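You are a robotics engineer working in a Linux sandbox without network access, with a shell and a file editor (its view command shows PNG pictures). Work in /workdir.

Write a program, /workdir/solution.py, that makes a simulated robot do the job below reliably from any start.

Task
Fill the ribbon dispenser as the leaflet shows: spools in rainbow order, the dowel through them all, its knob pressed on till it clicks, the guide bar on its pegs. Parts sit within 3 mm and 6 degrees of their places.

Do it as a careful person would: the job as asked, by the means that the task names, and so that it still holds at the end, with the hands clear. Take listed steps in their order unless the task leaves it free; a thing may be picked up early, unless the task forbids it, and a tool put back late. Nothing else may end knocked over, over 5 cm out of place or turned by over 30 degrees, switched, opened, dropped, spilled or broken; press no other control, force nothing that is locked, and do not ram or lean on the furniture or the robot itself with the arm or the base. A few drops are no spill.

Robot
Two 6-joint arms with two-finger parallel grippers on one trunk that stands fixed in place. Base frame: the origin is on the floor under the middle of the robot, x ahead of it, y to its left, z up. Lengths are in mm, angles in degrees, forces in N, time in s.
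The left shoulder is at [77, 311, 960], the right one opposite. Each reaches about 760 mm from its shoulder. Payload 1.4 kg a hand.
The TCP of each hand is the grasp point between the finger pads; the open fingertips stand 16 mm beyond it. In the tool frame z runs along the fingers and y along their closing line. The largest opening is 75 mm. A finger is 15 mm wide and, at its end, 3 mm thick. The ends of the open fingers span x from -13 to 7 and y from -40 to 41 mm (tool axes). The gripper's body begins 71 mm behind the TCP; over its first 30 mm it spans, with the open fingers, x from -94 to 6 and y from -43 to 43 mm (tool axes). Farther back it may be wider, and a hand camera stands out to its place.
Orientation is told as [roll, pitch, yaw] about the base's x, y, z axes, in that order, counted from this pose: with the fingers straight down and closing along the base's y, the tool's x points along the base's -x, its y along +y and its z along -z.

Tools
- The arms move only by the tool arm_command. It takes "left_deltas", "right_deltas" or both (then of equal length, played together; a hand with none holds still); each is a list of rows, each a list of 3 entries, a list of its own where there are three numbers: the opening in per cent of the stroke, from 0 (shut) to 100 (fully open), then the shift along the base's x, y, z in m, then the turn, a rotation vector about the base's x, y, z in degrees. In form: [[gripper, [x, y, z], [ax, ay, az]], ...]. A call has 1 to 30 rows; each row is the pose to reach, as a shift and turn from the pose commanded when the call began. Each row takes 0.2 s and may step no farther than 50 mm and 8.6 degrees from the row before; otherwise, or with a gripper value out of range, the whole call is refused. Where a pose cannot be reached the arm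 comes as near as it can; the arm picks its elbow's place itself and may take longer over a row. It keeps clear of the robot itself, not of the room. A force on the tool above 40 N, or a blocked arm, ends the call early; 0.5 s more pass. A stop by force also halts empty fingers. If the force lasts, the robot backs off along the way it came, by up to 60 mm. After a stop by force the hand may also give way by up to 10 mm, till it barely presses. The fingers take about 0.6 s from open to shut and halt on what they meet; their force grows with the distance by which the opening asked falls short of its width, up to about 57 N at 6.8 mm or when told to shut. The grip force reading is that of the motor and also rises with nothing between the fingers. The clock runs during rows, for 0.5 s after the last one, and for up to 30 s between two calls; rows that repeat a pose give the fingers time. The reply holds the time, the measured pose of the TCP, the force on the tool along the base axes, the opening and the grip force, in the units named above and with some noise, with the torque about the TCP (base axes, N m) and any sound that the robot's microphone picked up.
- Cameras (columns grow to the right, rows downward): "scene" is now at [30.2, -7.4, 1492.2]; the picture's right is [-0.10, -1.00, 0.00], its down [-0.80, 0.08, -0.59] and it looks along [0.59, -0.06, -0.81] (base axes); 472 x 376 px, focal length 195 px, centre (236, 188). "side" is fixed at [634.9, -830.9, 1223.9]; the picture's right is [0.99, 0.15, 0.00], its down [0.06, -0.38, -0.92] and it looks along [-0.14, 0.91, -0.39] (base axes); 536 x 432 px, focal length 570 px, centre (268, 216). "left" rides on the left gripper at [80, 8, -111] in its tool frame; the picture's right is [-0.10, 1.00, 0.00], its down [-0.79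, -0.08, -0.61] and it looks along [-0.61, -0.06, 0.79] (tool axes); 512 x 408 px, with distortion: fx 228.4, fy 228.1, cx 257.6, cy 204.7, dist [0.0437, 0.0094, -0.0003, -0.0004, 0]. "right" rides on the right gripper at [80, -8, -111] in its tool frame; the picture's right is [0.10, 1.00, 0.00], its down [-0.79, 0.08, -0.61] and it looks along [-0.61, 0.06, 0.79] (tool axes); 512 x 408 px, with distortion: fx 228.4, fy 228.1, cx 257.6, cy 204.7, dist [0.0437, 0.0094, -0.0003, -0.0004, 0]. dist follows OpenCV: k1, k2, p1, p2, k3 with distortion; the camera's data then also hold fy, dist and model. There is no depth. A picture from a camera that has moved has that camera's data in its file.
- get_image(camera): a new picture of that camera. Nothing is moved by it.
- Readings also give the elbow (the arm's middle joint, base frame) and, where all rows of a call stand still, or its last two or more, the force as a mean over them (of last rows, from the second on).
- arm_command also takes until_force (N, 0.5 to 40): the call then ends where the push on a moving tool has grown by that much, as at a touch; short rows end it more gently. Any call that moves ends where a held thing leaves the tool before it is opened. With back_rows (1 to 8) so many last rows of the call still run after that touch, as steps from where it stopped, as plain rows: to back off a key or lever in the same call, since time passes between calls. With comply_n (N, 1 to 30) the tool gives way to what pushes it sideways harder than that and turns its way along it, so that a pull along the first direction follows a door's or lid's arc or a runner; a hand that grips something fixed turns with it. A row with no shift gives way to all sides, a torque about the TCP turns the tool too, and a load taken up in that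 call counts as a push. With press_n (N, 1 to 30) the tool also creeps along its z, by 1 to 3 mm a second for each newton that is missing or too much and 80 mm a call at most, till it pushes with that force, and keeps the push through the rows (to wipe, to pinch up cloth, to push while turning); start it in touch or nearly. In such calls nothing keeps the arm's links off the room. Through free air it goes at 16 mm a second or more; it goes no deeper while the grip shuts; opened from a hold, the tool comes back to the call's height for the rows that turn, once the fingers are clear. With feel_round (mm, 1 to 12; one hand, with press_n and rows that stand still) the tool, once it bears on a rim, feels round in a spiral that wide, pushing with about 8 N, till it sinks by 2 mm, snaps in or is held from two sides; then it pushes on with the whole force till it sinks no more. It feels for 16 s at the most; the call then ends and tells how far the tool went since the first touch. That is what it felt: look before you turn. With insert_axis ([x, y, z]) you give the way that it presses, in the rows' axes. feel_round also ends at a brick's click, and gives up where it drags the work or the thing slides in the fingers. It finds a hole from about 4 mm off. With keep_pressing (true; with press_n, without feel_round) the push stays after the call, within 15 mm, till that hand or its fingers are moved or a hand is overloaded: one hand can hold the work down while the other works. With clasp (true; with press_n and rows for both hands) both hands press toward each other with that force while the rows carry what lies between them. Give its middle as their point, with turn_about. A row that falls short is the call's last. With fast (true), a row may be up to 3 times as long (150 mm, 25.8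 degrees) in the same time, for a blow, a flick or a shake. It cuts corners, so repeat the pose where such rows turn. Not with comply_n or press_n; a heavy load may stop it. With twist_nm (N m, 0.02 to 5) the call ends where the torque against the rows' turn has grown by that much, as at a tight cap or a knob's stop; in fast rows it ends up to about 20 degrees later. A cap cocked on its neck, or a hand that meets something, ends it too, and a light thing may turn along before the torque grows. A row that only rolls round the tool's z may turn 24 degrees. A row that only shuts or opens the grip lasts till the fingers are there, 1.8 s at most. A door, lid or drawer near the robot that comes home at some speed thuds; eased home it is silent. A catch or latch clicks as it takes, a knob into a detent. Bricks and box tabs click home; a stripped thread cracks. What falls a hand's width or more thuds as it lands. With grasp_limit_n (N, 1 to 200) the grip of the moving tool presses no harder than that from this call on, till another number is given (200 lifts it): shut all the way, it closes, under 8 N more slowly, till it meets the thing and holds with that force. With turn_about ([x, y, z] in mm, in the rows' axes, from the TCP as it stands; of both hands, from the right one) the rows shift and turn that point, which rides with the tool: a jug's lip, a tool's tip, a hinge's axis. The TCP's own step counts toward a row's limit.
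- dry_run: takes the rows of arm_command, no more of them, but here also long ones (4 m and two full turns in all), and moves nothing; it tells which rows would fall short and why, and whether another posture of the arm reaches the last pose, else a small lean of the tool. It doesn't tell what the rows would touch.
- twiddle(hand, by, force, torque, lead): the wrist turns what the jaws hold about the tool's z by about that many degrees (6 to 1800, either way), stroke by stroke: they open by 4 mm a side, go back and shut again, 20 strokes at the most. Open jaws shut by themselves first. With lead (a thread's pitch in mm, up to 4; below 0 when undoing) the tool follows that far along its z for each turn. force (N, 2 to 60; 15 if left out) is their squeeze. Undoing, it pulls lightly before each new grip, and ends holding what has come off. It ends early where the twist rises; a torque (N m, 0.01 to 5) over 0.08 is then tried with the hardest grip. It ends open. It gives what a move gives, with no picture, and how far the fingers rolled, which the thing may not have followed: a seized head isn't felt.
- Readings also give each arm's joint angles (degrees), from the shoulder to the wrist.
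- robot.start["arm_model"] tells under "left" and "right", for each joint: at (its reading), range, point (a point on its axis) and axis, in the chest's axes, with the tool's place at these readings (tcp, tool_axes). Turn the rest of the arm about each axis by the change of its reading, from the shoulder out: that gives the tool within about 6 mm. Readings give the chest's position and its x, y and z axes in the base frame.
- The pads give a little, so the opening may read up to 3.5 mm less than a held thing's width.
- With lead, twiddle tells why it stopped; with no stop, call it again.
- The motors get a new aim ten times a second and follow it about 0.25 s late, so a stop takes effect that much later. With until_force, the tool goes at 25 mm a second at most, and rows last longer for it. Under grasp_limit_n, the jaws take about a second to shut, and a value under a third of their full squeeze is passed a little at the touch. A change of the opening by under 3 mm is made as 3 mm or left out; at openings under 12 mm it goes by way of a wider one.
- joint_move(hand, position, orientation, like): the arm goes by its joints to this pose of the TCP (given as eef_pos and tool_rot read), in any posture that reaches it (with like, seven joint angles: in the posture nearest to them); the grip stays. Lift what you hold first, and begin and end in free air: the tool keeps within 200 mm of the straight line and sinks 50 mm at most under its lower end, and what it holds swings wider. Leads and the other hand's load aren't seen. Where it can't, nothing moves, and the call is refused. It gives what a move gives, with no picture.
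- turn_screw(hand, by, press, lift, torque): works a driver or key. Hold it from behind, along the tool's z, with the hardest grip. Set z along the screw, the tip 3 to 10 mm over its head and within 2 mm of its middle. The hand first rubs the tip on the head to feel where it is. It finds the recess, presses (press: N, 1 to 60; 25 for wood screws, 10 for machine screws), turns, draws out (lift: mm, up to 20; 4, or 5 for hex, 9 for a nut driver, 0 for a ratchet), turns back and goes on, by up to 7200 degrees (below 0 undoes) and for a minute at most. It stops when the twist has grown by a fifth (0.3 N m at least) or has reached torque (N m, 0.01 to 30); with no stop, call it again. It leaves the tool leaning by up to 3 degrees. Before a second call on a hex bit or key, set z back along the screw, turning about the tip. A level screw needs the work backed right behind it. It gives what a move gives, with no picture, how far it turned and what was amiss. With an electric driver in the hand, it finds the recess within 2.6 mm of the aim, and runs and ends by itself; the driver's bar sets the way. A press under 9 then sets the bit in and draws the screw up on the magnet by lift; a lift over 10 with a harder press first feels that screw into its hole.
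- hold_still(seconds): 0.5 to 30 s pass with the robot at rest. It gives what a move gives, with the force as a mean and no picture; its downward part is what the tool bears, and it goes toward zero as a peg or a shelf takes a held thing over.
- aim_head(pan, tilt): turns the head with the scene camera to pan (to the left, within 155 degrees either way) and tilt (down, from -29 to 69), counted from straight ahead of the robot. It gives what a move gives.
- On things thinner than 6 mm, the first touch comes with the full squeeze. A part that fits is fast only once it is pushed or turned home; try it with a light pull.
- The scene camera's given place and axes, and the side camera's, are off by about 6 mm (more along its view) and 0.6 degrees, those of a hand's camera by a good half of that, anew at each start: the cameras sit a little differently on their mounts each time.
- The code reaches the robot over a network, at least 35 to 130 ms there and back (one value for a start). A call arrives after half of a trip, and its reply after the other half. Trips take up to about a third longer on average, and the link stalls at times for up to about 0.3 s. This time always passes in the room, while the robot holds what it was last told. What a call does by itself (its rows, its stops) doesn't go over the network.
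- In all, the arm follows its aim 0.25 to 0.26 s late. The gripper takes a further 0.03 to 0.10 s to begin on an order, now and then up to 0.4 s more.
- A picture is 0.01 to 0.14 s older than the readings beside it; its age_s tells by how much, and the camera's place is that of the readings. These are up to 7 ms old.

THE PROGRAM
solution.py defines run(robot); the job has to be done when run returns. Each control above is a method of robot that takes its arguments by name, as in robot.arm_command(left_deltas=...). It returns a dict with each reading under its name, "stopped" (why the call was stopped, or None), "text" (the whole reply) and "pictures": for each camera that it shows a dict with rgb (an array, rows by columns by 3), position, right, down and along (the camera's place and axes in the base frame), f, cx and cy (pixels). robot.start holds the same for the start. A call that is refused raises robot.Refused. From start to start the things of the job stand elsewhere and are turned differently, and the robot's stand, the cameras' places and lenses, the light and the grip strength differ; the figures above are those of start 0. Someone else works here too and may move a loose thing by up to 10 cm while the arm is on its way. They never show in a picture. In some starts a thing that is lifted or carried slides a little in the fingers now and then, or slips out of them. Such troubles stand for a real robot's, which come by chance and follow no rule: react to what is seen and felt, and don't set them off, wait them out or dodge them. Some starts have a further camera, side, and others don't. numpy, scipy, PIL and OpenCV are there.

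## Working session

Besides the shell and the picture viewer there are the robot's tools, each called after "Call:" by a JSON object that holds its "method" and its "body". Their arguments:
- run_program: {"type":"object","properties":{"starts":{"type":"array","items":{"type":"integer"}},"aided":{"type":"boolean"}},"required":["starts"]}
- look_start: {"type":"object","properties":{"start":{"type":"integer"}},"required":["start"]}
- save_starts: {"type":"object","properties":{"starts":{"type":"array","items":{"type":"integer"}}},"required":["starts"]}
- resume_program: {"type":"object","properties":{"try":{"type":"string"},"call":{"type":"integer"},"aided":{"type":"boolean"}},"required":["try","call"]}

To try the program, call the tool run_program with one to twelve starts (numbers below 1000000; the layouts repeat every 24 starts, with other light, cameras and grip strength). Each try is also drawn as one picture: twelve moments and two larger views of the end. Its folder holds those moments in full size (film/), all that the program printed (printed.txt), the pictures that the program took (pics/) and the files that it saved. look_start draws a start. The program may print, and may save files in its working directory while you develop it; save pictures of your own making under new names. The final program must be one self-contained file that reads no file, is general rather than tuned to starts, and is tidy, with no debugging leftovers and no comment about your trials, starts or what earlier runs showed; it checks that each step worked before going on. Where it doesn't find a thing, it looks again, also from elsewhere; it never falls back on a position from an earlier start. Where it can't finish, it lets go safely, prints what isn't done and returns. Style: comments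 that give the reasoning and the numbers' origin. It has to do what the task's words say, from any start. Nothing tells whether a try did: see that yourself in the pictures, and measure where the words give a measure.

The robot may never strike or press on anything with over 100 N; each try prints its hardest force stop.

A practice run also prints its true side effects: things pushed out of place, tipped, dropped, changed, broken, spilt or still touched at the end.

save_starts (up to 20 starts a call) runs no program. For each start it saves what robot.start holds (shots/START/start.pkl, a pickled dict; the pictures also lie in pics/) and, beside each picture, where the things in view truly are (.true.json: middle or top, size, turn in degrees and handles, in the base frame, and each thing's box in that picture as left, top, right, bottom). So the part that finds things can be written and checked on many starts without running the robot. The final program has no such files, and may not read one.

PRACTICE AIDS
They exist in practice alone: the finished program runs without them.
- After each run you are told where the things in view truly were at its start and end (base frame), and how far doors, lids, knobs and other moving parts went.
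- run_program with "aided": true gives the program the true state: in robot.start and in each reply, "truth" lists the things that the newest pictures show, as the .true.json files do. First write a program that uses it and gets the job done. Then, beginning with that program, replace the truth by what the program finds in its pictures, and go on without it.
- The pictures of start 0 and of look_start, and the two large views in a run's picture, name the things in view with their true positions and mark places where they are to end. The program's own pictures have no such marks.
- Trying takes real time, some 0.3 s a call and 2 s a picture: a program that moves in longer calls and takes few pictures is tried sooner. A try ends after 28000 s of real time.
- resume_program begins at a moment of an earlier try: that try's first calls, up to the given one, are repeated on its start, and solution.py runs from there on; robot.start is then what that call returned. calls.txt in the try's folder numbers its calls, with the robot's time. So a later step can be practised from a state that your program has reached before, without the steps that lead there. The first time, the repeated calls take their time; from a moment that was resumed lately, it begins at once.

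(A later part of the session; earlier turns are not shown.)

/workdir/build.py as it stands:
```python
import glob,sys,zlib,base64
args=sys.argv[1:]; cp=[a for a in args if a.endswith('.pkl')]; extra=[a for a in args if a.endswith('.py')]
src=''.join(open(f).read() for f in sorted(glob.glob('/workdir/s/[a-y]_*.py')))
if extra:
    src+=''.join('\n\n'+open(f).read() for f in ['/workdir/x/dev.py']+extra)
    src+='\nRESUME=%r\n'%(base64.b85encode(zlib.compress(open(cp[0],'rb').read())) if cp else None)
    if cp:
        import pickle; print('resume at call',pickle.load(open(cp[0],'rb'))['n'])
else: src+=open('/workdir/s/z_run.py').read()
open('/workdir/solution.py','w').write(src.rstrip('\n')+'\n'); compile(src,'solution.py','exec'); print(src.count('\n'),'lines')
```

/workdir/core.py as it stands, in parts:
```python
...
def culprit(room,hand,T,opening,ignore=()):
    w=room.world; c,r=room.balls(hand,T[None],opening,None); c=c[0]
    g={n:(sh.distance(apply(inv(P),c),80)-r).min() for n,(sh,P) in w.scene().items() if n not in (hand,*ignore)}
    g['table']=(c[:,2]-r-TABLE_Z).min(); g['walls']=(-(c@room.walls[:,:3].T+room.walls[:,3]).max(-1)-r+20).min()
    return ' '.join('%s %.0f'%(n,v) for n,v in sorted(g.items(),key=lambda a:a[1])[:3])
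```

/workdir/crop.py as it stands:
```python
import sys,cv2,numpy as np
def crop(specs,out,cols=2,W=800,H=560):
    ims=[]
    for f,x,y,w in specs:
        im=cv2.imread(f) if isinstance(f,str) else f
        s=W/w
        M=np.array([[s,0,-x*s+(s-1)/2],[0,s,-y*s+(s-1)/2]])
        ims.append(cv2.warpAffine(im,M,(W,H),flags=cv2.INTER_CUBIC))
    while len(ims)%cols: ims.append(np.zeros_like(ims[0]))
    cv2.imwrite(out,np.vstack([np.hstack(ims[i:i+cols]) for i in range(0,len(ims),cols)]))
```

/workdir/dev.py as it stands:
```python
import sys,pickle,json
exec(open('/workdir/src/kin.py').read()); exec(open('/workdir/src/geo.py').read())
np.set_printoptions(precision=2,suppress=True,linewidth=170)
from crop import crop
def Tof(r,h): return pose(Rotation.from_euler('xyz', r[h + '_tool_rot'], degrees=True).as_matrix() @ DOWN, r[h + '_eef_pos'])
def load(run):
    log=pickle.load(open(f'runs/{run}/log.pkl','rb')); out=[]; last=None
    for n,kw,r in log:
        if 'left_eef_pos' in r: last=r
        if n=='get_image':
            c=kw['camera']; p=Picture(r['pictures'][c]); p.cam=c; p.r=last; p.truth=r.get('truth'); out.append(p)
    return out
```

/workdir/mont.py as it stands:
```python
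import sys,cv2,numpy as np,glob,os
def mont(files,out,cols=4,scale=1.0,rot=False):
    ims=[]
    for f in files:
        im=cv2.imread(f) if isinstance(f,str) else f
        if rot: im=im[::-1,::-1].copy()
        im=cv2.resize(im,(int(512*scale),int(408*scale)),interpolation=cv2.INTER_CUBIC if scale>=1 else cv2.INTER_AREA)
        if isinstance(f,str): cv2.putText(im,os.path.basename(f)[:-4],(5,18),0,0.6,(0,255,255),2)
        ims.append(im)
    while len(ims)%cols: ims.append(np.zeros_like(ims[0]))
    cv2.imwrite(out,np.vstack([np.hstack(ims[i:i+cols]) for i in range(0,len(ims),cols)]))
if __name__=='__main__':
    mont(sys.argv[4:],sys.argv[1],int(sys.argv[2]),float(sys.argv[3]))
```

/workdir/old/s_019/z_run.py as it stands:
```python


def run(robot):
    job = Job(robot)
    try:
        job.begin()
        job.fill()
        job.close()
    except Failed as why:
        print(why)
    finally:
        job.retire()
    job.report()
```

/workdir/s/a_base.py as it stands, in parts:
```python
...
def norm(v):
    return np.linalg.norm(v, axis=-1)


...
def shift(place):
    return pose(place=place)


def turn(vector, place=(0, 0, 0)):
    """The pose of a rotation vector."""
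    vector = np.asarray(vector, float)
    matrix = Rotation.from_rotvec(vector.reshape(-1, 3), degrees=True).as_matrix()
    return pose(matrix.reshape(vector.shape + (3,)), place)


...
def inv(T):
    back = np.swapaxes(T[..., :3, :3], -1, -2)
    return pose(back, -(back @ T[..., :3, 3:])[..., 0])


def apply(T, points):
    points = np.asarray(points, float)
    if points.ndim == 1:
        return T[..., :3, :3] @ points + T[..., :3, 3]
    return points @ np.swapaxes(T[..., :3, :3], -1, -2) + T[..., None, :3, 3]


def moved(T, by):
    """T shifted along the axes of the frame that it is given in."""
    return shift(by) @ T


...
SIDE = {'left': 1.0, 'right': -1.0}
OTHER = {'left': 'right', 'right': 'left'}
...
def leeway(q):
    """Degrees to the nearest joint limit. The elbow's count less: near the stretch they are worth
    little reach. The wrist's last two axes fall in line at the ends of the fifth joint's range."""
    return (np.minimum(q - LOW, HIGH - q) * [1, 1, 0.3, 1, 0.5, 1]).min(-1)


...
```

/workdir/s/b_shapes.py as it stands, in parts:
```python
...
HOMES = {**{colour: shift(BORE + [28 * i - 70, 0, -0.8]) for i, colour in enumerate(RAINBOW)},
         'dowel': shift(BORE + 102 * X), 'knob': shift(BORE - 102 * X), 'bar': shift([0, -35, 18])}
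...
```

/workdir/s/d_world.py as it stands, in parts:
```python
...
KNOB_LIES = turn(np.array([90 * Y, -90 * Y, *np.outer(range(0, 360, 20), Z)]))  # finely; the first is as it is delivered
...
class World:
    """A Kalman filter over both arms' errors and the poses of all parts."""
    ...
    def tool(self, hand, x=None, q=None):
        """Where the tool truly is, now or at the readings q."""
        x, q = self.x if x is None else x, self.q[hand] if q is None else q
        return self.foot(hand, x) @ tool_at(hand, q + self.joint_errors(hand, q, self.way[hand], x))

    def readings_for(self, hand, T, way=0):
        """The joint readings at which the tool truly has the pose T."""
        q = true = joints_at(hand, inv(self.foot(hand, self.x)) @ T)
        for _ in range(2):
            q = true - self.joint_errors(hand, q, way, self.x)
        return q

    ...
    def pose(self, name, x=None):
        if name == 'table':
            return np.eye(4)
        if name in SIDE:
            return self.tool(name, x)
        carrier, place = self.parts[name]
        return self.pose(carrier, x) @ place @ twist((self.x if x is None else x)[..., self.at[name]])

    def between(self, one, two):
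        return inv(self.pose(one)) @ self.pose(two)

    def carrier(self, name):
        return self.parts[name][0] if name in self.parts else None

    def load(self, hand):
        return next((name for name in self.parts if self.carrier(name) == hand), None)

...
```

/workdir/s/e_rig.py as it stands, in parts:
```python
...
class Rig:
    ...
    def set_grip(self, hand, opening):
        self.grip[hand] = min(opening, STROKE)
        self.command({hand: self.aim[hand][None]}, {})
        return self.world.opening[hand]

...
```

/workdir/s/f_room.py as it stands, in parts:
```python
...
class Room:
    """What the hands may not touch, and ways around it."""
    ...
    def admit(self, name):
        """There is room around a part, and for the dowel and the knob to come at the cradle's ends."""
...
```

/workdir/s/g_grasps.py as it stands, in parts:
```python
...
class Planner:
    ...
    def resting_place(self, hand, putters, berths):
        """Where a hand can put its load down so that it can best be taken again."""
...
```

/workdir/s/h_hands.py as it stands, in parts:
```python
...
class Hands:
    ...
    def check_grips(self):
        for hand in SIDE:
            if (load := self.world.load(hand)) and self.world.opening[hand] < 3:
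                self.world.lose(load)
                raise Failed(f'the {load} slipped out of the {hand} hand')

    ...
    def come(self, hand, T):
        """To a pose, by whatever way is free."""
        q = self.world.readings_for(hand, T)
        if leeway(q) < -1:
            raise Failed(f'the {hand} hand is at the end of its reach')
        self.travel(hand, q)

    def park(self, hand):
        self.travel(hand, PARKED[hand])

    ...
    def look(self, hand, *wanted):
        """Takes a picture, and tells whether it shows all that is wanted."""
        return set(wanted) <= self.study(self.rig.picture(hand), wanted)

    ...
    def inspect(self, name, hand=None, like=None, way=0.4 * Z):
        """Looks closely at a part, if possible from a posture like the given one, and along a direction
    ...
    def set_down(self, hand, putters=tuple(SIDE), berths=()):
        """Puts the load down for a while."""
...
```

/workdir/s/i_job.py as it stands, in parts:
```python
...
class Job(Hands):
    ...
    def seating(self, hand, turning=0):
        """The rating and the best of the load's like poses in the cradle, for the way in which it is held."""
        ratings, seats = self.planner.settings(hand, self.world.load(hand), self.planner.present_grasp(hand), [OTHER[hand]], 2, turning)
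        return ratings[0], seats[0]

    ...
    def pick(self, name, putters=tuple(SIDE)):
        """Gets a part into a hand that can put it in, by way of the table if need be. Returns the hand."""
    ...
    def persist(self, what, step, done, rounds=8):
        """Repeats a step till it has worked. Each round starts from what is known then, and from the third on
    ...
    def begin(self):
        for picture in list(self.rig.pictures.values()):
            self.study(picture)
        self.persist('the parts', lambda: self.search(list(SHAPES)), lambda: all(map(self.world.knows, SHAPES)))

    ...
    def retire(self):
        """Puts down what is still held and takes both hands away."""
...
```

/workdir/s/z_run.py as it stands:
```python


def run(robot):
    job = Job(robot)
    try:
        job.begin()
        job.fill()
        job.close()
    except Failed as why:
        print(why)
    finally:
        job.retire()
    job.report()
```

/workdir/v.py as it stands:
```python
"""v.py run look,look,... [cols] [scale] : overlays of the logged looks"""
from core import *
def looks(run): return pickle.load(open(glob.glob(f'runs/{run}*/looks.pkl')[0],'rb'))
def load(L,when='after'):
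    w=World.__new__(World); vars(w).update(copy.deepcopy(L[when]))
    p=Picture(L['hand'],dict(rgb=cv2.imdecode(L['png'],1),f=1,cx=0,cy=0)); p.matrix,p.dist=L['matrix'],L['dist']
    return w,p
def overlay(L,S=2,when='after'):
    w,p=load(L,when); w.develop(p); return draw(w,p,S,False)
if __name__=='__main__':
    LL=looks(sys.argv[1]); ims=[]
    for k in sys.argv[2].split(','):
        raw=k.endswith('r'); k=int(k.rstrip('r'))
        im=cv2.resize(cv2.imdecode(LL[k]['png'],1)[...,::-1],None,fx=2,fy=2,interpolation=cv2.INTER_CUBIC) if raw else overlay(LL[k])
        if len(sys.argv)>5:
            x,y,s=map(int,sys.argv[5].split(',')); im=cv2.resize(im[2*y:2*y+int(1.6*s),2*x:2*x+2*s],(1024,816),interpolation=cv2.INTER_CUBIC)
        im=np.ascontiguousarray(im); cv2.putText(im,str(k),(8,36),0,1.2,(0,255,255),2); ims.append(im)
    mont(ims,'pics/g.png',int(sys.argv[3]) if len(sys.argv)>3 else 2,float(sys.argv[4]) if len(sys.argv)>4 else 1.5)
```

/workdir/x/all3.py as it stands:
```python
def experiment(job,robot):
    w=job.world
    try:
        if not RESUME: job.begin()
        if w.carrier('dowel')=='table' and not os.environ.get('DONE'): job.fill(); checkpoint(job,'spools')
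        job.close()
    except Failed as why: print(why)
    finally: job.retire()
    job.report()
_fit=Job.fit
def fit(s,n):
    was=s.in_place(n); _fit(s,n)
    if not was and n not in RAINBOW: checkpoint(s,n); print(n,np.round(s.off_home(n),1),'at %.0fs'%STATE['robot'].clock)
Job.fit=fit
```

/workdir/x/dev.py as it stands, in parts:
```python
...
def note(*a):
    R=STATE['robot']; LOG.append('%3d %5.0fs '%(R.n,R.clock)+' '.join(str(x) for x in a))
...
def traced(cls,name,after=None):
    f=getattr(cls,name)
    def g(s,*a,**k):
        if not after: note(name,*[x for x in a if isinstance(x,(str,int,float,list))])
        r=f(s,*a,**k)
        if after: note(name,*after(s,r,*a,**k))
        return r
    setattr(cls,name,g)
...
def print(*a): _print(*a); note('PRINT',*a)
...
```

```bash
cd /workdir; export OMP_NUM_THREADS=1; python3 - <<'E'
import pickle
keys=[tuple(float(v) for v in pickle.load(open(f'shots/{n}/start.pkl','rb'))['left_eef_pos']) for n in (1,6,12)]
print(keys)
src=open('x/all3.py').read()+f'''
KEYS={keys}
_full=experiment
def state(job,n):
    w=job.world; t=STATE['robot'].truth.get(n,{{}})
    return n,w.carrier(n),'at',apply(w.pose(n),-98*X*(n=='dowel')).round(0),'x',w.pose(n)[:3,0].round(2),'z',w.pose(n)[:3,2].round(2),'TRUE',t.get('centre'),t.get('yaw'),t.get('size')
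def drops(job,robot):
    w=job.world; job.begin(); rng=np.random.default_rng(int(robot.start['left_eef_pos'][0]*10))
    for n,count in (('knob',4),('yellow',2),('bar',2),('dowel',2)):
        try:
            for i in range(count+1):
                job.persist(n,lambda: job.pick(n),lambda: w.carrier(n) in SIDE and job.seating(w.carrier(n))[0]>-np.inf,5)
                hand=w.carrier(n); job.look(hand,n); print('HELD',*state(job,n),'%.0fs'%robot.clock)
                if n=='knob':
                    job.inspect(n,OTHER[hand]); note('SEEN',*state(job,n))
                if i==count: job.set_down(hand); break
                place=job.planner.resting_place(hand,tuple(SIDE),()); job.park(OTHER[hand])
                T=moved(place,rng.uniform(40,80)*Z)@turn(rng.normal(0,20,3)*(n=='knob'))@w.between(n,hand)
                if leeway(w.readings_for(hand,T))<2: T=moved(place,50*Z)@w.between(n,hand)
                job.come(hand,T); job.rig.set_grip(hand,w.opening[hand]+12); job.rig.set_grip(hand,0)
                try: job.check_grips()
                except Failed as why: note('DROPPED',why)
        except Failed as why: print('TEST',n,why); job.retire()
    job.retire()
def experiment(job,robot):
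    (drops if any(norm(np.array(robot.start['left_eef_pos'])-k)<0.25 for k in KEYS) else _full)(job,robot)
_try=World.try_knob; TRIES=[]
def try_knob(w,p,lie):
    r=_try(w,p,lie); TRIES.append(r[1])
    if len(TRIES)==len(KNOB_LIES): note('knob fits',np.round(TRIES,2).tolist()); TRIES.clear()
    return r
World.try_knob=try_knob
traced(Job,'examine_knob',lambda s,r: state(s,'knob'))
'''
open('x/drop.py','w').write(src)
E
T=250 python3 fake.py 1 x/drop.py 2>&1 | cut -c1-150 | tail; python3 build.py x/drop.py
```

```text
[(308.4, 245.0, 1020.5), (266.7, 289.3, 962.9), (299.2, 150.0, 963.5)]
HELD bar left at [424. 123. 795.] x [ 0.09 -1.   -0.  ] z [-0. -0.  1.] TRUE None None None 212s
HELD bar left at [559. 377. 803.] x [-0.42  0.91 -0.  ] z [0. 0. 1.] TRUE None None None 225s
HELD bar left at [552. 382. 795.] x [-0.46  0.89  0.  ] z [0. 0. 1.] TRUE None None None 254s
dowel: no grasp serves to put the dowel in
dowel: no grasp serves to put the dowel in
dowel: no grasp serves to put the dowel in
dowel: no grasp serves to put the dowel in
dowel: no grasp serves to put the dowel in
TEST dowel dowel: given up
sim 719s real 238s calls 361 wall 164
2572 lines
```

```bash
cd /workdir; sed -i "s/(('knob',4),('yellow',2),('bar',2),('dowel',2))/(('dowel',1),('knob',4),('yellow',2),('bar',2))/" x/drop.py; cp -r s old/s_020; python3 build.py x/drop.py
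```

```text
2572 lines
```

Call:
{"method": "run_program", "body": {"starts": [1,6,12,59,71,58,55,57,64], "aided": true}}

```text
start 1: the program ran to its end; ended at 609 s after 228 calls; force stops 0; side effects: none; picture: runs/020_start1/film.png
truly, at the start (base frame, mm): dispenser cradle middle [498.0, 187.0, 773.0], turned -86.0 degrees; red satin spool middle [491.0, -77.0, 774.0], turned -157.0 degrees; orange satin spool middle [443.0, 445.0, 774.0], turned 177.0 degrees; yellow satin spool middle [436.0, 337.0, 774.0], turned -3.0 degrees; green satin spool middle [470.0, -27.0, 774.0], turned 23.0 degrees; blue satin spool middle [440.0, 391.0, 774.0], turned 176.0 degrees; purple satin spool middle [512.0, -126.0, 774.0], turned 23.0 degrees; spool dowel middle [675.0, 4.0, 759.0], turned -47.0 degrees; guide bar middle [424.0, 123.0, 750.0], turned -85.0 degrees; end knob middle [597.0, 491.0, 750.0], turned -51.0 degrees; grooved post middle [542.0, -442.0, 814.0], turned -79.0 degrees; grooved post middle [593.0, -432.0, 814.0], turned -79.0 degrees; spool holder middle [440.0, 391.0, 749.0], turned -93.0 degrees; grooved post middle [644.0, -422.0, 814.0], turned -79.0 degrees; post stand middle [619.0, -427.0, 751.0], turned 11.0 degrees; crown frame middle [603.0, -567.0, 749.0], turned -74.0 degrees
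truly, at the end (base frame, mm): dispenser cradle middle [498.0, 187.0, 773.0], turned -86.0 degrees; red satin spool middle [491.0, -77.0, 774.0], turned -157.0 degrees; orange satin spool middle [442.0, 445.0, 774.0], turned -4.0 degrees; yellow satin spool middle [434.0, 337.0, 774.0], turned -4.0 degrees; green satin spool middle [470.0, -27.0, 774.0], turned 23.0 degrees; blue satin spool middle [438.0, 391.0, 774.0], turned 176.0 degrees; purple satin spool middle [512.0, -126.0, 774.0], turned 23.0 degrees; spool dowel middle [676.0, 0.0, 759.0], turned 16.0 degrees; guide bar middle [422.0, 160.0, 750.0], turned -81.0 degrees; end knob middle [579.0, 312.0, 750.0], turned 21.0 degrees; spool holder middle [438.0, 391.0, 749.0], turned -94.0 degrees; grooved post middle [542.0, -442.0, 814.0], turned -79.0 degrees; grooved post middle [593.0, -432.0, 814.0], turned -79.0 degrees
HELD dowel right at [668. -15. 801.] x [ 0.25 -0.97  0.01] z [0.01 0.01 1.  ] TRUE [675.0, 4.0, 802.0] 21.0 [22.0, 22.0, 216.0] 82s
HELD dowel right at [669. -16. 799.] x [ 0.24 -0.97  0.02] z [0.   0.02 1.  ] TRUE [675.0, 2.0, 801.0] 16.0 [22.0, 22.0, 216.0] 140s
knob: the knob was not seen where it was expected
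knob: the left hand was held up 9 mm short
knob: the left hand was held up 10 mm short
knob: the left hand was held up 10 mm short
knob: the left hand was held up 12 mm short
TEST knob knob: given up
HELD yellow left at [436. 326. 818.] x [ 0.08  1.   -0.01] z [0.   0.01 1.  ] TRUE [434.0, 337.0, 818.0] -174.0 [54.0, 54.0, 22.0] 403s
HELD yellow left at [436. 328. 818.] x [ 0.09  1.   -0.  ] z [-0.  0.  1.] TRUE [435.0, 339.0, 818.0] -179.0 [54.0, 54.0, 22.0] 447s
HELD yellow left at [435. 324. 818.] x [ 0.1   1.   -0.01] z [-0.    0.01  1.  ] TRUE [434.0, 335.0, 818.0] -7.0 [54.0, 54.0, 22.0] 482s
HELD bar left at [419. 113. 793.] x [-0.07  1.    0.  ] z [ 0. -0.  1.] TRUE [423.0, 124.0, 793.0] -85.0 [184.0, 16.0, 20.0] 518s
HELD bar left at [559. 399. 792.] x [-0.45  0.89  0.  ] z [0.01 0.01 1.  ] TRUE [557.0, 413.0, 792.0] 118.0 [184.0, 16.0, 20.0] 551s
HELD bar left at [410. 157. 794.] x [0.03 1.   0.  ] z [-0. -0.  1.] TRUE [413.0, 169.0, 794.0] -90.0 [184.0, 16.0, 20.0] 591s
real 1256s, 71 looks, 228 calls

start 6: the program ran to its end; ended at 1103 s after 405 calls; force stops 0; side effects: none; picture: runs/020_start6/film.png
truly, at the start (base frame, mm): dispenser cradle middle [425.0, 357.0, 773.0], turned -24.0 degrees; red satin spool middle [615.0, 180.0, 774.0], turned -93.0 degrees; orange satin spool middle [213.0, 517.0, 774.0], turned -161.0 degrees; yellow satin spool middle [249.0, 415.0, 774.0], turned 19.0 degrees; green satin spool middle [561.0, 184.0, 774.0], turned 86.0 degrees; blue satin spool middle [231.0, 466.0, 774.0], turned -161.0 degrees; purple satin spool middle [669.0, 177.0, 774.0], turned 86.0 degrees; spool dowel middle [668.0, 318.0, 759.0], turned -7.0 degrees; guide bar middle [369.0, 230.0, 750.0], turned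 -15.0 degrees; end knob middle [290.0, 579.0, 750.0], turned 21.0 degrees; spool holder middle [231.0, 466.0, 749.0], turned -71.0 degrees; spool holder middle [615.0, 180.0, 749.0], turned -4.0 degrees
truly, at the end (base frame, mm): dispenser cradle middle [425.0, 357.0, 773.0], turned -24.0 degrees; red satin spool middle [615.0, 180.0, 774.0], turned -93.0 degrees; orange satin spool middle [212.0, 516.0, 774.0], turned -162.0 degrees; yellow satin spool middle [245.0, 412.0, 774.0], turned 18.0 degrees; green satin spool middle [561.0, 184.0, 774.0], turned 86.0 degrees; blue satin spool middle [229.0, 465.0, 774.0], turned -162.0 degrees; purple satin spool middle [669.0, 177.0, 774.0], turned 86.0 degrees; spool dowel middle [666.0, 323.0, 759.0], turned 55.0 degrees; guide bar middle [313.0, 285.0, 750.0], turned -38.0 degrees; end knob middle [376.0, 546.0, 750.0], turned 116.0 degrees; spool holder middle [229.0, 465.0, 749.0], turned -72.0 degrees
HELD dowel left at [671. 317. 801.] x [ 0.82 -0.58  0.  ] z [-0.  0.  1.] TRUE [669.0, 319.0, 801.0] -36.0 [22.0, 22.0, 216.0] 61s
dowel: no grasp for the dowel
dowel: no grasp for the dowel
HELD dowel left at [673. 316. 802.] x [ 0.81 -0.58 -0.01] z [-0.07 -0.11  0.99] TRUE [667.0, 323.0, 802.0] 55.0 [22.0, 22.0, 216.0] 138s
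knob: the knob lies otherwise than planned
knob: no grasp serves to put the knob in
knob: no grasp serves to put the knob in
knob: no grasp serves to put the knob in
knob: no grasp serves to put the knob in
TEST knob knob: given up
HELD yellow left at [255. 417. 819.] x [-0.31  0.95 -0.  ] z [-0.  0.  1.] TRUE [249.0, 415.0, 819.0] -163.0 [54.0, 54.0, 22.0] 880s
HELD yellow left at [255. 416. 821.] x [-0.31  0.95 -0.02] z [-0.01  0.02  1.  ] TRUE [248.0, 413.0, 820.0] -159.0 [54.0, 54.0, 22.0] 918s
HELD yellow left at [253. 411. 820.] x [-0.3   0.95 -0.02] z [-0.    0.02  1.  ] TRUE [247.0, 409.0, 819.0] 16.0 [54.0, 54.0, 22.0] 962s
HELD bar left at [372. 229. 794.] x [-0.96  0.27 -0.  ] z [0.   0.02 1.  ] TRUE [368.0, 229.0, 794.0] -15.0 [184.0, 16.0, 20.0] 1002s
bar: no grasp for the bar
HELD bar left at [393. 480. 794.] x [-0.92  0.39  0.  ] z [ 0. -0.  1.] TRUE [385.0, 481.0, 795.0] -22.0 [184.0, 16.0, 20.0] 1052s
HELD bar left at [360. 243. 795.] x [-0.84  0.54 -0.  ] z [-0.  0.  1.] TRUE [357.0, 243.0, 795.0] -32.0 [184.0, 16.0, 20.0] 1085s
real 2084s, 138 looks, 405 calls

start 12: the program ran to its end; ended at 1208 s after 411 calls; force stops 0; side effects: none; picture: runs/020_start12/film.png
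truly, at the start (base frame, mm): dispenser cradle middle [479.0, 101.0, 773.0], turned -73.0 degrees; red satin spool middle [523.0, -226.0, 774.0], turned -149.0 degrees; orange satin spool middle [371.0, 355.0, 774.0], turned -147.0 degrees; yellow satin spool middle [430.0, 264.0, 774.0], turned 33.0 degrees; green satin spool middle [495.0, -180.0, 774.0], turned 31.0 degrees; blue satin spool middle [400.0, 310.0, 774.0], turned -147.0 degrees; purple satin spool middle [550.0, -273.0, 774.0], turned 30.0 degrees; spool dowel middle [603.0, -112.0, 759.0], turned -48.0 degrees; guide bar middle [412.0, -69.0, 750.0], turned 124.0 degrees; end knob middle [303.0, 424.0, 750.0], turned 32.0 degrees; spool holder middle [400.0, 310.0, 749.0], turned -57.0 degrees; grooved post middle [507.0, -548.0, 814.0], turned -79.0 degrees; grooved post middle [558.0, -538.0, 814.0], turned -79.0 degrees; grooved post middle [609.0, -528.0, 814.0], turned -79.0 degrees; post stand middle [583.0, -533.0, 751.0], turned 11.0 degrees; spool holder middle [523.0, -226.0, 749.0], turned -60.0 degrees
truly, at the end (base frame, mm): dispenser cradle middle [479.0, 101.0, 773.0], turned -73.0 degrees; red satin spool middle [523.0, -226.0, 774.0], turned -149.0 degrees; orange satin spool middle [371.0, 355.0, 774.0], turned -149.0 degrees; yellow satin spool middle [427.0, 263.0, 774.0], turned 32.0 degrees; green satin spool middle [495.0, -180.0, 774.0], turned 31.0 degrees; blue satin spool middle [399.0, 309.0, 774.0], turned -149.0 degrees; purple satin spool middle [550.0, -273.0, 774.0], turned 30.0 degrees; spool dowel middle [601.0, -107.0, 759.0], turned 15.0 degrees; guide bar middle [284.0, 331.0, 748.0], turned 91.0 degrees; end knob middle [380.0, 79.0, 750.0], turned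 15.0 degrees; spool holder middle [399.0, 309.0, 749.0], turned -59.0 degrees; grooved post middle [507.0, -548.0, 814.0], turned -79.0 degrees; spool holder middle [523.0, -226.0, 749.0], turned -60.0 degrees; grooved post middle [558.0, -538.0, 814.0], turned -79.0 degrees
HELD dowel right at [ 596. -131.  799.] x [ 0.22 -0.97 -0.02] z [ 0.01 -0.02  1.  ] TRUE [601.0, -112.0, 802.0] -64.0 [22.0, 22.0, 216.0] 77s
HELD dowel right at [ 586. -135.  797.] x [ 0.44 -0.89  0.06] z [-0.02  0.06  1.  ] TRUE [592.0, -115.0, 799.0] 31.0 [22.0, 22.0, 216.0] 107s
knob: no grasp serves to put the knob in
knob: no grasp serves to put the knob in
knob: no grasp serves to put the knob in
knob: no grasp serves to put the knob in
knob: no grasp serves to put the knob in
TEST knob knob: given up
HELD yellow left at [436. 252. 819.] x [-0.5   0.87 -0.01] z [-0.01  0.01  1.  ] TRUE [429.0, 264.0, 818.0] -127.0 [54.0, 54.0, 22.0] 1035s
HELD yellow left at [435. 252. 819.] x [-0.5   0.87 -0.01] z [-0.    0.01  1.  ] TRUE [428.0, 265.0, 818.0] -131.0 [54.0, 54.0, 22.0] 1068s
HELD yellow left at [435. 252. 818.] x [-0.5   0.87 -0.01] z [-0.    0.01  1.  ] TRUE [427.0, 264.0, 817.0] 30.0 [54.0, 54.0, 22.0] 1102s
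HELD bar left at [406. -79. 792.] x [-0.53  0.85  0.  ] z [-0.   -0.01  1.  ] TRUE [411.0, -68.0, 792.0] 124.0 [184.0, 16.0, 20.0] 1132s
bar: the bar lies otherwise than planned
bar: the bar slipped out of the left hand
bar: no grasp for the bar
bar: no grasp for the bar
bar: no grasp for the bar
TEST bar bar: given up
real 2379s, 135 looks, 411 calls

start 59: the program ran to its end; ended at 742 s after 299 calls; force stops 0; side effects: none; picture: runs/020_start59/film.png
truly, at the start (base frame, mm): dispenser cradle middle [516.0, 156.0, 773.0], turned -88.0 degrees; red satin spool middle [517.0, -117.0, 774.0], turned 158.0 degrees; orange satin spool middle [391.0, 404.0, 774.0], turned -157.0 degrees; yellow satin spool middle [434.0, 305.0, 774.0], turned 23.0 degrees; green satin spool middle [538.0, -67.0, 774.0], turned -22.0 degrees; blue satin spool middle [412.0, 354.0, 774.0], turned -157.0 degrees; purple satin spool middle [497.0, -167.0, 774.0], turned -22.0 degrees; spool dowel middle [724.0, -29.0, 759.0], turned -38.0 degrees; guide bar middle [439.0, 131.0, 750.0], turned -84.0 degrees; end knob middle [525.0, 512.0, 750.0], turned 3.0 degrees; spool holder middle [412.0, 354.0, 749.0], turned -67.0 degrees; grooved post middle [542.0, -442.0, 814.0], turned -79.0 degrees; grooved post middle [593.0, -432.0, 814.0], turned -79.0 degrees; grooved post middle [644.0, -422.0, 814.0], turned -79.0 degrees; post stand middle [619.0, -427.0, 751.0], turned 11.0 degrees; crown frame middle [603.0, -567.0, 749.0], turned -74.0 degrees
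truly, at the end (base frame, mm): dispenser cradle middle [517.0, 163.0, 773.0], turned -88.0 degrees; red satin spool middle [526.0, 233.0, 777.0], turned 2.0 degrees; orange satin spool middle [527.0, 206.0, 777.0], turned 2.0 degrees; yellow satin spool middle [528.0, 178.0, 777.0], turned 2.0 degrees; green satin spool middle [528.0, 148.0, 777.0], turned 2.0 degrees; blue satin spool middle [529.0, 122.0, 777.0], turned 2.0 degrees; purple satin spool middle [530.0, 93.0, 777.0], turned 2.0 degrees; spool dowel middle [528.0, 158.0, 776.0], turned 2.0 degrees; guide bar middle [482.0, 162.0, 758.0], turned -88.0 degrees; end knob middle [525.0, 265.0, 776.0], turned 2.0 degrees; spool holder middle [412.0, 354.0, 749.0], turned -66.0 degrees; grooved post middle [542.0, -442.0, 814.0], turned -79.0 degrees; grooved post middle [593.0, -432.0, 814.0], turned -79.0 degrees
the parts: the left hand was stopped (row 8 (row 8: the arm would meet the robot's body; short by 18.0 mm and 5.0 degrees))
green: the green was not seen where it was expected
dowel [2.1 0. ] at 529s
knob: the fingers have no room at the dowel
knob [0. 0.] at 665s
bar [0.4 1.8] at 730s
The dispenser is filled.
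real 1468s, 99 looks, 299 calls

start 71: the program ran to its end; ended at 706 s after 276 calls; force stops 0; side effects: none; picture: runs/020_start71/film.png
truly, at the start (base frame, mm): dispenser cradle middle [389.0, 375.0, 773.0], turned -43.0 degrees; red satin spool middle [585.0, 184.0, 774.0], turned -145.0 degrees; orange satin spool middle [145.0, 527.0, 774.0], turned -125.0 degrees; yellow satin spool middle [233.0, 465.0, 774.0], turned 55.0 degrees; green satin spool middle [554.0, 229.0, 774.0], turned 35.0 degrees; blue satin spool middle [189.0, 496.0, 774.0], turned -125.0 degrees; purple satin spool middle [616.0, 140.0, 774.0], turned 35.0 degrees; spool dowel middle [700.0, 370.0, 759.0], turned -6.0 degrees; guide bar middle [372.0, 292.0, 750.0], turned -49.0 degrees; end knob middle [317.0, 600.0, 750.0], turned -39.0 degrees; spool holder middle [189.0, 496.0, 749.0], turned -35.0 degrees; spool holder middle [585.0, 184.0, 749.0], turned -55.0 degrees
truly, at the end (base frame, mm): dispenser cradle middle [372.0, 385.0, 773.0], turned -45.0 degrees; red satin spool middle [330.0, 443.0, 777.0], turned -135.0 degrees; orange satin spool middle [350.0, 423.0, 777.0], turned 45.0 degrees; yellow satin spool middle [370.0, 403.0, 777.0], turned 45.0 degrees; green satin spool middle [390.0, 383.0, 777.0], turned -135.0 degrees; blue satin spool middle [410.0, 364.0, 777.0], turned 45.0 degrees; purple satin spool middle [429.0, 344.0, 777.0], turned -135.0 degrees; spool dowel middle [383.0, 390.0, 776.0], turned 45.0 degrees; guide bar middle [348.0, 360.0, 758.0], turned -45.0 degrees; end knob middle [307.0, 465.0, 776.0], turned 45.0 degrees; spool holder middle [187.0, 494.0, 749.0], turned -35.0 degrees
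dowel [0.8 0. ] at 502s
knob [0. 0.] at 628s
bar [0.3 0.7] at 696s
Not done: dowel
real 1422s, 101 looks, 276 calls

start 58: the program ran to its end; ended at 560 s after 242 calls; force stops 0; side effects: none; picture: runs/020_start58/film.png
truly, at the start (base frame, mm): dispenser cradle middle [553.0, 22.0, 773.0], turned -63.0 degrees; red satin spool middle [526.0, -178.0, 774.0], turned 180.0 degrees; orange satin spool middle [437.0, 291.0, 774.0], turned -147.0 degrees; yellow satin spool middle [495.0, 200.0, 774.0], turned 33.0 degrees; green satin spool middle [526.0, -124.0, 774.0], turned -1.0 degrees; blue satin spool middle [466.0, 245.0, 774.0], turned -147.0 degrees; purple satin spool middle [525.0, -232.0, 774.0], turned -1.0 degrees; spool dowel middle [750.0, -133.0, 759.0], turned -44.0 degrees; guide bar middle [453.0, 49.0, 750.0], turned -80.0 degrees; end knob middle [584.0, 356.0, 750.0], turned 57.0 degrees; grooved post middle [577.0, -548.0, 814.0], turned -79.0 degrees; grooved post middle [629.0, -538.0, 814.0], turned -79.0 degrees; spool holder middle [466.0, 245.0, 749.0], turned -57.0 degrees; grooved post middle [680.0, -528.0, 814.0], turned -79.0 degrees; spool holder middle [526.0, -178.0, 749.0], turned -91.0 degrees
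truly, at the end (base frame, mm): dispenser cradle middle [551.0, 30.0, 773.0], turned -66.0 degrees; red satin spool middle [531.0, 99.0, 777.0], turned 24.0 degrees; orange satin spool middle [544.0, 73.0, 777.0], turned 24.0 degrees; yellow satin spool middle [555.0, 47.0, 777.0], turned -156.0 degrees; green satin spool middle [566.0, 22.0, 777.0], turned -156.0 degrees; blue satin spool middle [578.0, -3.0, 777.0], turned 24.0 degrees; purple satin spool middle [589.0, -28.0, 777.0], turned 24.0 degrees; spool dowel middle [562.0, 31.0, 776.0], turned 24.0 degrees; guide bar middle [519.0, 15.0, 758.0], turned -66.0 degrees; end knob middle [518.0, 128.0, 776.0], turned -156.0 degrees; spool holder middle [468.0, 246.0, 749.0], turned -57.0 degrees; spool holder middle [525.0, -178.0, 749.0], turned -91.0 degrees
dowel [0.7 0.1] at 401s
knob [0. 0.] at 496s
bar [0.7 0.5] at 552s
The dispenser is filled.
real 1103s, 85 looks, 242 calls

start 55: the program ran to its end; ended at 362 s after 153 calls; force stops 0; side effects: none; picture: runs/020_start55/film.png
truly, at the start (base frame, mm): dispenser cradle middle [438.0, 340.0, 773.0], turned -58.0 degrees; red satin spool middle [616.0, 135.0, 774.0], turned -129.0 degrees; orange satin spool middle [199.0, 496.0, 774.0], turned -137.0 degrees; yellow satin spool middle [272.0, 416.0, 774.0], turned 43.0 degrees; green satin spool middle [575.0, 169.0, 774.0], turned 51.0 degrees; blue satin spool middle [236.0, 456.0, 774.0], turned -137.0 degrees; purple satin spool middle [658.0, 101.0, 774.0], turned 51.0 degrees; spool dowel middle [697.0, 327.0, 759.0], turned 2.0 degrees; guide bar middle [351.0, 249.0, 750.0], turned -36.0 degrees; end knob middle [282.0, 570.0, 750.0], turned 147.0 degrees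; spool holder middle [236.0, 456.0, 749.0], turned -47.0 degrees; spool holder middle [616.0, 135.0, 749.0], turned -39.0 degrees
truly, at the end (base frame, mm): dispenser cradle middle [437.0, 341.0, 773.0], turned -58.0 degrees; red satin spool middle [409.0, 407.0, 777.0], turned -148.0 degrees; orange satin spool middle [424.0, 383.0, 777.0], turned -148.0 degrees; yellow satin spool middle [439.0, 358.0, 777.0], turned 32.0 degrees; green satin spool middle [453.0, 335.0, 777.0], turned -128.0 degrees; blue satin spool middle [468.0, 311.0, 777.0], turned -148.0 degrees; purple satin spool middle [483.0, 287.0, 777.0], turned -149.0 degrees; spool dowel middle [506.0, 251.0, 775.0], turned 27.0 degrees; guide bar middle [351.0, 249.0, 750.0], turned -36.0 degrees; end knob middle [282.0, 570.0, 750.0], turned 147.0 degrees; spool holder middle [234.0, 454.0, 749.0], turned -47.0 degrees
dowel: the fingers have no room at the dowel
dowel: no grasp for the dowel's head
dowel: no grasp for the dowel's head
dowel: no grasp for the dowel's head
dowel: no grasp for the dowel's head
dowel: no grasp for the dowel's head
dowel: no grasp for the dowel's head
dowel: given up
Not done: dowel, knob, bar
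real 727s, 52 looks, 153 calls

start 57: the program ran to its end; ended at 688 s after 277 calls; force stops 0; side effects: none; picture: runs/020_start57/film.png
truly, at the start (base frame, mm): dispenser cradle middle [563.0, 98.0, 773.0], turned -61.0 degrees; red satin spool middle [551.0, -198.0, 774.0], turned -162.0 degrees; orange satin spool middle [474.0, 343.0, 774.0], turned 176.0 degrees; yellow satin spool middle [466.0, 235.0, 774.0], turned -4.0 degrees; green satin spool middle [535.0, -146.0, 774.0], turned 18.0 degrees; blue satin spool middle [470.0, 289.0, 774.0], turned 176.0 degrees; purple satin spool middle [567.0, -249.0, 774.0], turned 18.0 degrees; spool dowel middle [750.0, -81.0, 759.0], turned -33.0 degrees; guide bar middle [500.0, 30.0, 750.0], turned -51.0 degrees; end knob middle [379.0, 421.0, 750.0], turned -109.0 degrees; spool holder middle [470.0, 289.0, 749.0], turned -94.0 degrees; grooved post middle [577.0, -548.0, 814.0], turned -79.0 degrees; grooved post middle [629.0, -538.0, 814.0], turned -79.0 degrees; spool holder middle [551.0, -198.0, 749.0], turned -72.0 degrees; grooved post middle [680.0, -528.0, 814.0], turned -79.0 degrees; post stand middle [654.0, -533.0, 751.0], turned 11.0 degrees
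truly, at the end (base frame, mm): dispenser cradle middle [558.0, 112.0, 773.0], turned -62.0 degrees; red satin spool middle [535.0, 178.0, 777.0], turned 28.0 degrees; orange satin spool middle [548.0, 155.0, 777.0], turned 28.0 degrees; yellow satin spool middle [561.0, 130.0, 777.0], turned 28.0 degrees; green satin spool middle [574.0, 105.0, 777.0], turned -152.0 degrees; blue satin spool middle [587.0, 81.0, 777.0], turned 28.0 degrees; purple satin spool middle [601.0, 55.0, 777.0], turned 28.0 degrees; spool dowel middle [570.0, 113.0, 776.0], turned 28.0 degrees; guide bar middle [527.0, 95.0, 758.0], turned -62.0 degrees; end knob middle [520.0, 208.0, 776.0], turned 28.0 degrees; spool holder middle [469.0, 289.0, 749.0], turned -94.0 degrees; spool holder middle [551.0, -198.0, 749.0], turned -72.0 degrees
green: the green was not seen where it was expected
dowel [1.  0.1] at 523s
knob [0. 0.] at 619s
bar [0.2 2.1] at 678s
The dispenser is filled.
real 1386s, 94 looks, 277 calls

start 64: the program ran to its end; ended at 862 s after 363 calls; force stops 0; side effects: none; picture: runs/020_start64/film.png
truly, at the start (base frame, mm): dispenser cradle middle [376.0, 406.0, 773.0], turned -20.0 degrees; red satin spool middle [512.0, 224.0, 774.0], turned -95.0 degrees; orange satin spool middle [48.0, 519.0, 774.0], turned -102.0 degrees; yellow satin spool middle [153.0, 497.0, 774.0], turned 78.0 degrees; green satin spool middle [458.0, 229.0, 774.0], turned 84.0 degrees; blue satin spool middle [101.0, 508.0, 774.0], turned -102.0 degrees; purple satin spool middle [566.0, 219.0, 774.0], turned 84.0 degrees; spool dowel middle [651.0, 386.0, 759.0], turned 19.0 degrees; guide bar middle [298.0, 366.0, 750.0], turned -28.0 degrees; end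 knob middle [211.0, 550.0, 750.0], turned 97.0 degrees; spool holder middle [512.0, 224.0, 749.0], turned -6.0 degrees; spool holder middle [101.0, 508.0, 749.0], turned -12.0 degrees
truly, at the end (base frame, mm): dispenser cradle middle [373.0, 401.0, 773.0], turned -20.0 degrees; red satin spool middle [311.0, 436.0, 777.0], turned 70.0 degrees; orange satin spool middle [337.0, 426.0, 777.0], turned -110.0 degrees; yellow satin spool middle [363.0, 416.0, 777.0], turned -110.0 degrees; green satin spool middle [389.0, 407.0, 777.0], turned 70.0 degrees; blue satin spool middle [416.0, 397.0, 777.0], turned 70.0 degrees; purple satin spool middle [443.0, 387.0, 777.0], turned 70.0 degrees; spool dowel middle [382.0, 410.0, 776.0], turned 70.0 degrees; guide bar middle [457.0, 493.0, 748.0], turned -19.0 degrees; end knob middle [281.0, 447.0, 776.0], turned 70.0 degrees; spool holder middle [100.0, 506.0, 749.0], turned -11.0 degrees; spool holder middle [514.0, 225.0, 749.0], turned -7.0 degrees
dowel: the dowel is stuck 32 mm short
dowel [0.9 0. ] at 500s
knob: the knob was not seen where it was expected
knob: the left hand was held up 7 mm short
knob [0. 0.] at 758s
moving the cradle back: the right hand was stopped (row 21 (row 21: joint 4 at its end (1 is at the shoulder); short by 4.0 mm and 0.0 degrees))
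bar: no grasp for the bar
bar: no grasp for the bar
bar: no grasp for the bar
bar: no grasp for the bar
bar: no grasp for the bar
bar: no grasp for the bar
bar: no grasp for the bar
bar: no grasp for the bar
bar: given up
Not done: bar
real 1685s, 122 looks, 363 calls
```

```bash
cd /workdir; cat > lg.sh <<'E'
#!/bin/bash
# lg.sh RUN from to [width] : the log's lines of those calls
awk -v a=$2 -v b=$3 '$1+0>=a && $1+0<=b && $2 ~ /s$/' runs/$1/log.txt | grep -av "hardest press of base, trunk or arm so far: [0-9]* N'\]$" | grep -av "search \|viewpoint" | sed -E 's/ +/ /g; s/ \([0-9.]+s\)//; s/\[ /[/g; s/(red|ora|yel|gre|blu|pur) [0-9.]+\/[0-9]+( ![0-9]+)?,? ?//g' | cut -c1-${4:-170}
E
./lg.sh 020_start55 108 150 | head -60
```

```text
108 253s look#34 l ('purple',) cra 0.79/129, bar 0.51/127, dow 0.84/70
108 253s inspect green
110 258s look#35 l ('green',) cra 0.92/129, bar 0.81/96, dow 0.82/153
110 258s inspect orange
112 262s look#36 l ('orange',) cra 0.92/201, bar 0.89/105, dow 0.85/118
112 262s CHECKPOINT spools
112 262s fetch dowel
112 262s park right
112 262s close_on left dowel 10
112 262s approach left dowel
114 268s look#37 l ('dowel',) dow 0.92/106
115 270s slide l err [-0.4 -0.6 1.1] 0.4° F [-0.9 -0.2 -0.4]
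116 270s look#38 l ('dowel',) dow 0.92/99
117 273s slide l err [0.3 -0.2 1.1] 0.5° F [-1.8 -0.4 0.4]
118 274s set_grip l 0 -> 8.4
119 277s seat_for dowel held [-74.8 0. 50.9] axis [-0.86 0. 0.5 ] seat [102. 11. 37.]
120 277s look#39 l ('dowel',) dow 0.86/44
122 280s look#40 l ('dowel',) dow 0.64/59
125 289s look#41 r ('cradle', 'dowel') cra 0.98/125, bar 0.99/165, dow 0.94/47
125 289s watch dowel out 231.9 org [0.1 28.1] tip [0.1 30.9] sd [0.49 0.54 0.76] cradle [433.6 345.8] TRUE [232.4 -0.7 29.8]
126 292s slide l err [-1.1 0.7 -1.1] 0.2° F [1.1 0.5 -0.2]
127 292s look#42 l ('dowel',) dow 0.78/59
128 292s look#43 r ('cradle', 'dowel') cra 0.94/121, bar 0.99/167, dow 0.79/63
128 292s watch dowel out 204.5 org [-0.5 -1.2] tip [-0.6 -1.8] sd [0.45 0.47 0.67] cradle [433.6 346.1] TRUE [204.4 -2.1 -1.2]
129 296s slide l err [-1.3 0.3 -1.1] 0.4° F [0.9 -1.5 0.1]
130 299s shake l dq [0.02 0.02 0.18 0.04 -0.08 0.03] [-1.4 -0.2 -1.1]
131 302s shake l dq [0.02 0.01 0.15 0. -0.08 0.02] [-1.1 -0.3 -0.8]
132 304s slide l err [-0.6 -0.5 -1.1] 0.2° F [1.3 0.3 0.6]
133 304s look#44 r ('cradle', 'dowel') cra 0.96/120, bar 0.99/168, dow 0.95/55
133 304s watch dowel out 188.7 org [-0.7 -1.3] tip [-0.7 -1.3] sd [0.56 0.9 0.76] cradle [433.5 346.2] TRUE [189.1 -2. -1.2]
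135 318s work_in l dowel at [178.8 -0.7 -0.8] TRUE [179.7 -2. -1.2]
136 318s look#45 r ('cradle', 'dowel') cra 0.99/125, bar 0.99/167, dow 0.86/49
136 318s watch dowel out 178.8 org [0.4 -1.3] tip [0.4 -1.3] sd [0.71 0.86 0.74] cradle [433.3 346.2] TRUE [179.7 -2. -1.2]
137 323s slide l err [0.1 -0.4 0. ] 0.1° F [0.5 -0.7 -0.3]
138 323s look#46 r ('cradle', 'dowel') cra 0.98/109, bar 0.99/166, dow 0.72/65
138 323s watch dowel out 125.7 org [0.1 -0. ] tip [0.1 -0. ] sd [0.42 0.7 0.58] cradle [433.2 346.6] TRUE [126.4 -0.5 -0.2]
139 328s slide l err [-0. -0.5 0.6] 0.2° F [1.3 -0.6 -0.3]
140 328s look#47 r ('cradle', 'dowel') cra 1.00/104, bar 0.99/167, dow 0.85/61
141 328s look#48 l ('cradle', 'dowel') bar 0.69/52 MISS cradle MISS dowel
141 328s watch dowel out 108.1 org [0.1 0.5] tip [0.1 0.5] sd [0.37 0.49 0.35] cradle [433.5 346.3] TRUE [108.4 -1. -0.2]
141 328s let_go left 18.4
142 335s set_grip l 18.4 -> 18.4
144 338s look#49 l ('dowel',) cra 0.78/94, bar 0.81/85 MISS dowel
144 338s take_head [(array([[1. , 0. , 0. , -58.37],
144 338s park right
146 349s close_on left dowel 22
146 349s approach left dowel
148 352s look#50 l ('dowel',) dow 0.76/94 !22
149 354s slide l err [0.2 -0.1 1. ] 0.4° F [-1.8 0.2 0.1]
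150 354s look#51 l ('dowel',) dow 0.83/101
150 354s let_go left 44
```

```bash
cd /workdir; export OMP_NUM_THREADS=1; python3 v.py 020_start55 49,50,51 3 1; cat > /tmp/q.py <<'E'
from core import *
from v import looks,load
LL=looks('020_start55')
for k in (48,49,50,51):
    w,p=load(LL[k]); print(k,(inv(HOMES['dowel'])@w.between('cradle','dowel'))[:3,3], w.between('cradle','dowel')[:3,0], apply(w.pose('dowel'),-98*X), w.pose('cradle')[:3,3], LL[k]['truth']['dowel']['centre'],LL[k]['truth']['dowel']['yaw'],LL[k]['truth']['cradle']['centre'])
room=Room(w)
for n in w.parts: room.admit(n)
T=w.tool('left'); print(T.round(2), w.q['left'])
for b in (-22,-2,28): print(culprit(room,'left',T@shift(-b*Z),28,['dowel']))
print(w.beds['dowel'].round(2), w.pose('dowel').round(2))
E
python3 - < /tmp/q.py
```

```text
48 [108.12   0.09   0.53] [1. 0. 0.] [503.18 257.83 777.53] [433.47 346.32 739.98] [505.0, 251.0, 777.0] 32.0 [437.0, 341.0, 773.0]
49 [108.12   0.    -0.5 ] [ 1.  0. -0.] [503.22 257.78 776.68] [433.43 346.22 739.98] [506.0, 251.0, 775.0] 27.0 [437.0, 341.0, 773.0]
50 [106.93   0.04  -0.67] [ 1.    0.   -0.03] [502.6  258.75 779.17] [433.41 346.19 739.98] [506.0, 251.0, 775.0] 27.0 [437.0, 341.0, 773.0]
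51 [111.7    2.15 -10.63] [ 1.    0.01 -0.07] [506.32 255.23 773.3 ] [433.4  346.19 739.98] [506.0, 251.0, 775.0] 27.0 [437.0, 341.0, 773.0]
[[ -0.54   0.82   0.21 549.36]
 [  0.84   0.51   0.16 172.34]
 [  0.02   0.26  -0.96 805.72]
 [  0.     0.     0.     1.  ]] [ 22.61  62.95  49.75  58.3  102.44 -38.97]
green bed 3 red bed 21 table 25
green bed 14 red bed 27 cradle 40
green bed 29 red bed 38 cradle 40
[[  0.91   0.42   0.01 781.21]
 [ -0.42   0.91  -0.   291.04]
 [ -0.01  -0.     1.   758.14]
 [  0.     0.     0.     1.  ]] [[  0.55   0.84   0.04 559.92]
 [ -0.83   0.55  -0.06 173.46]
 [ -0.07   0.     1.   766.53]
 [  0.     0.     0.     1.  ]]
```

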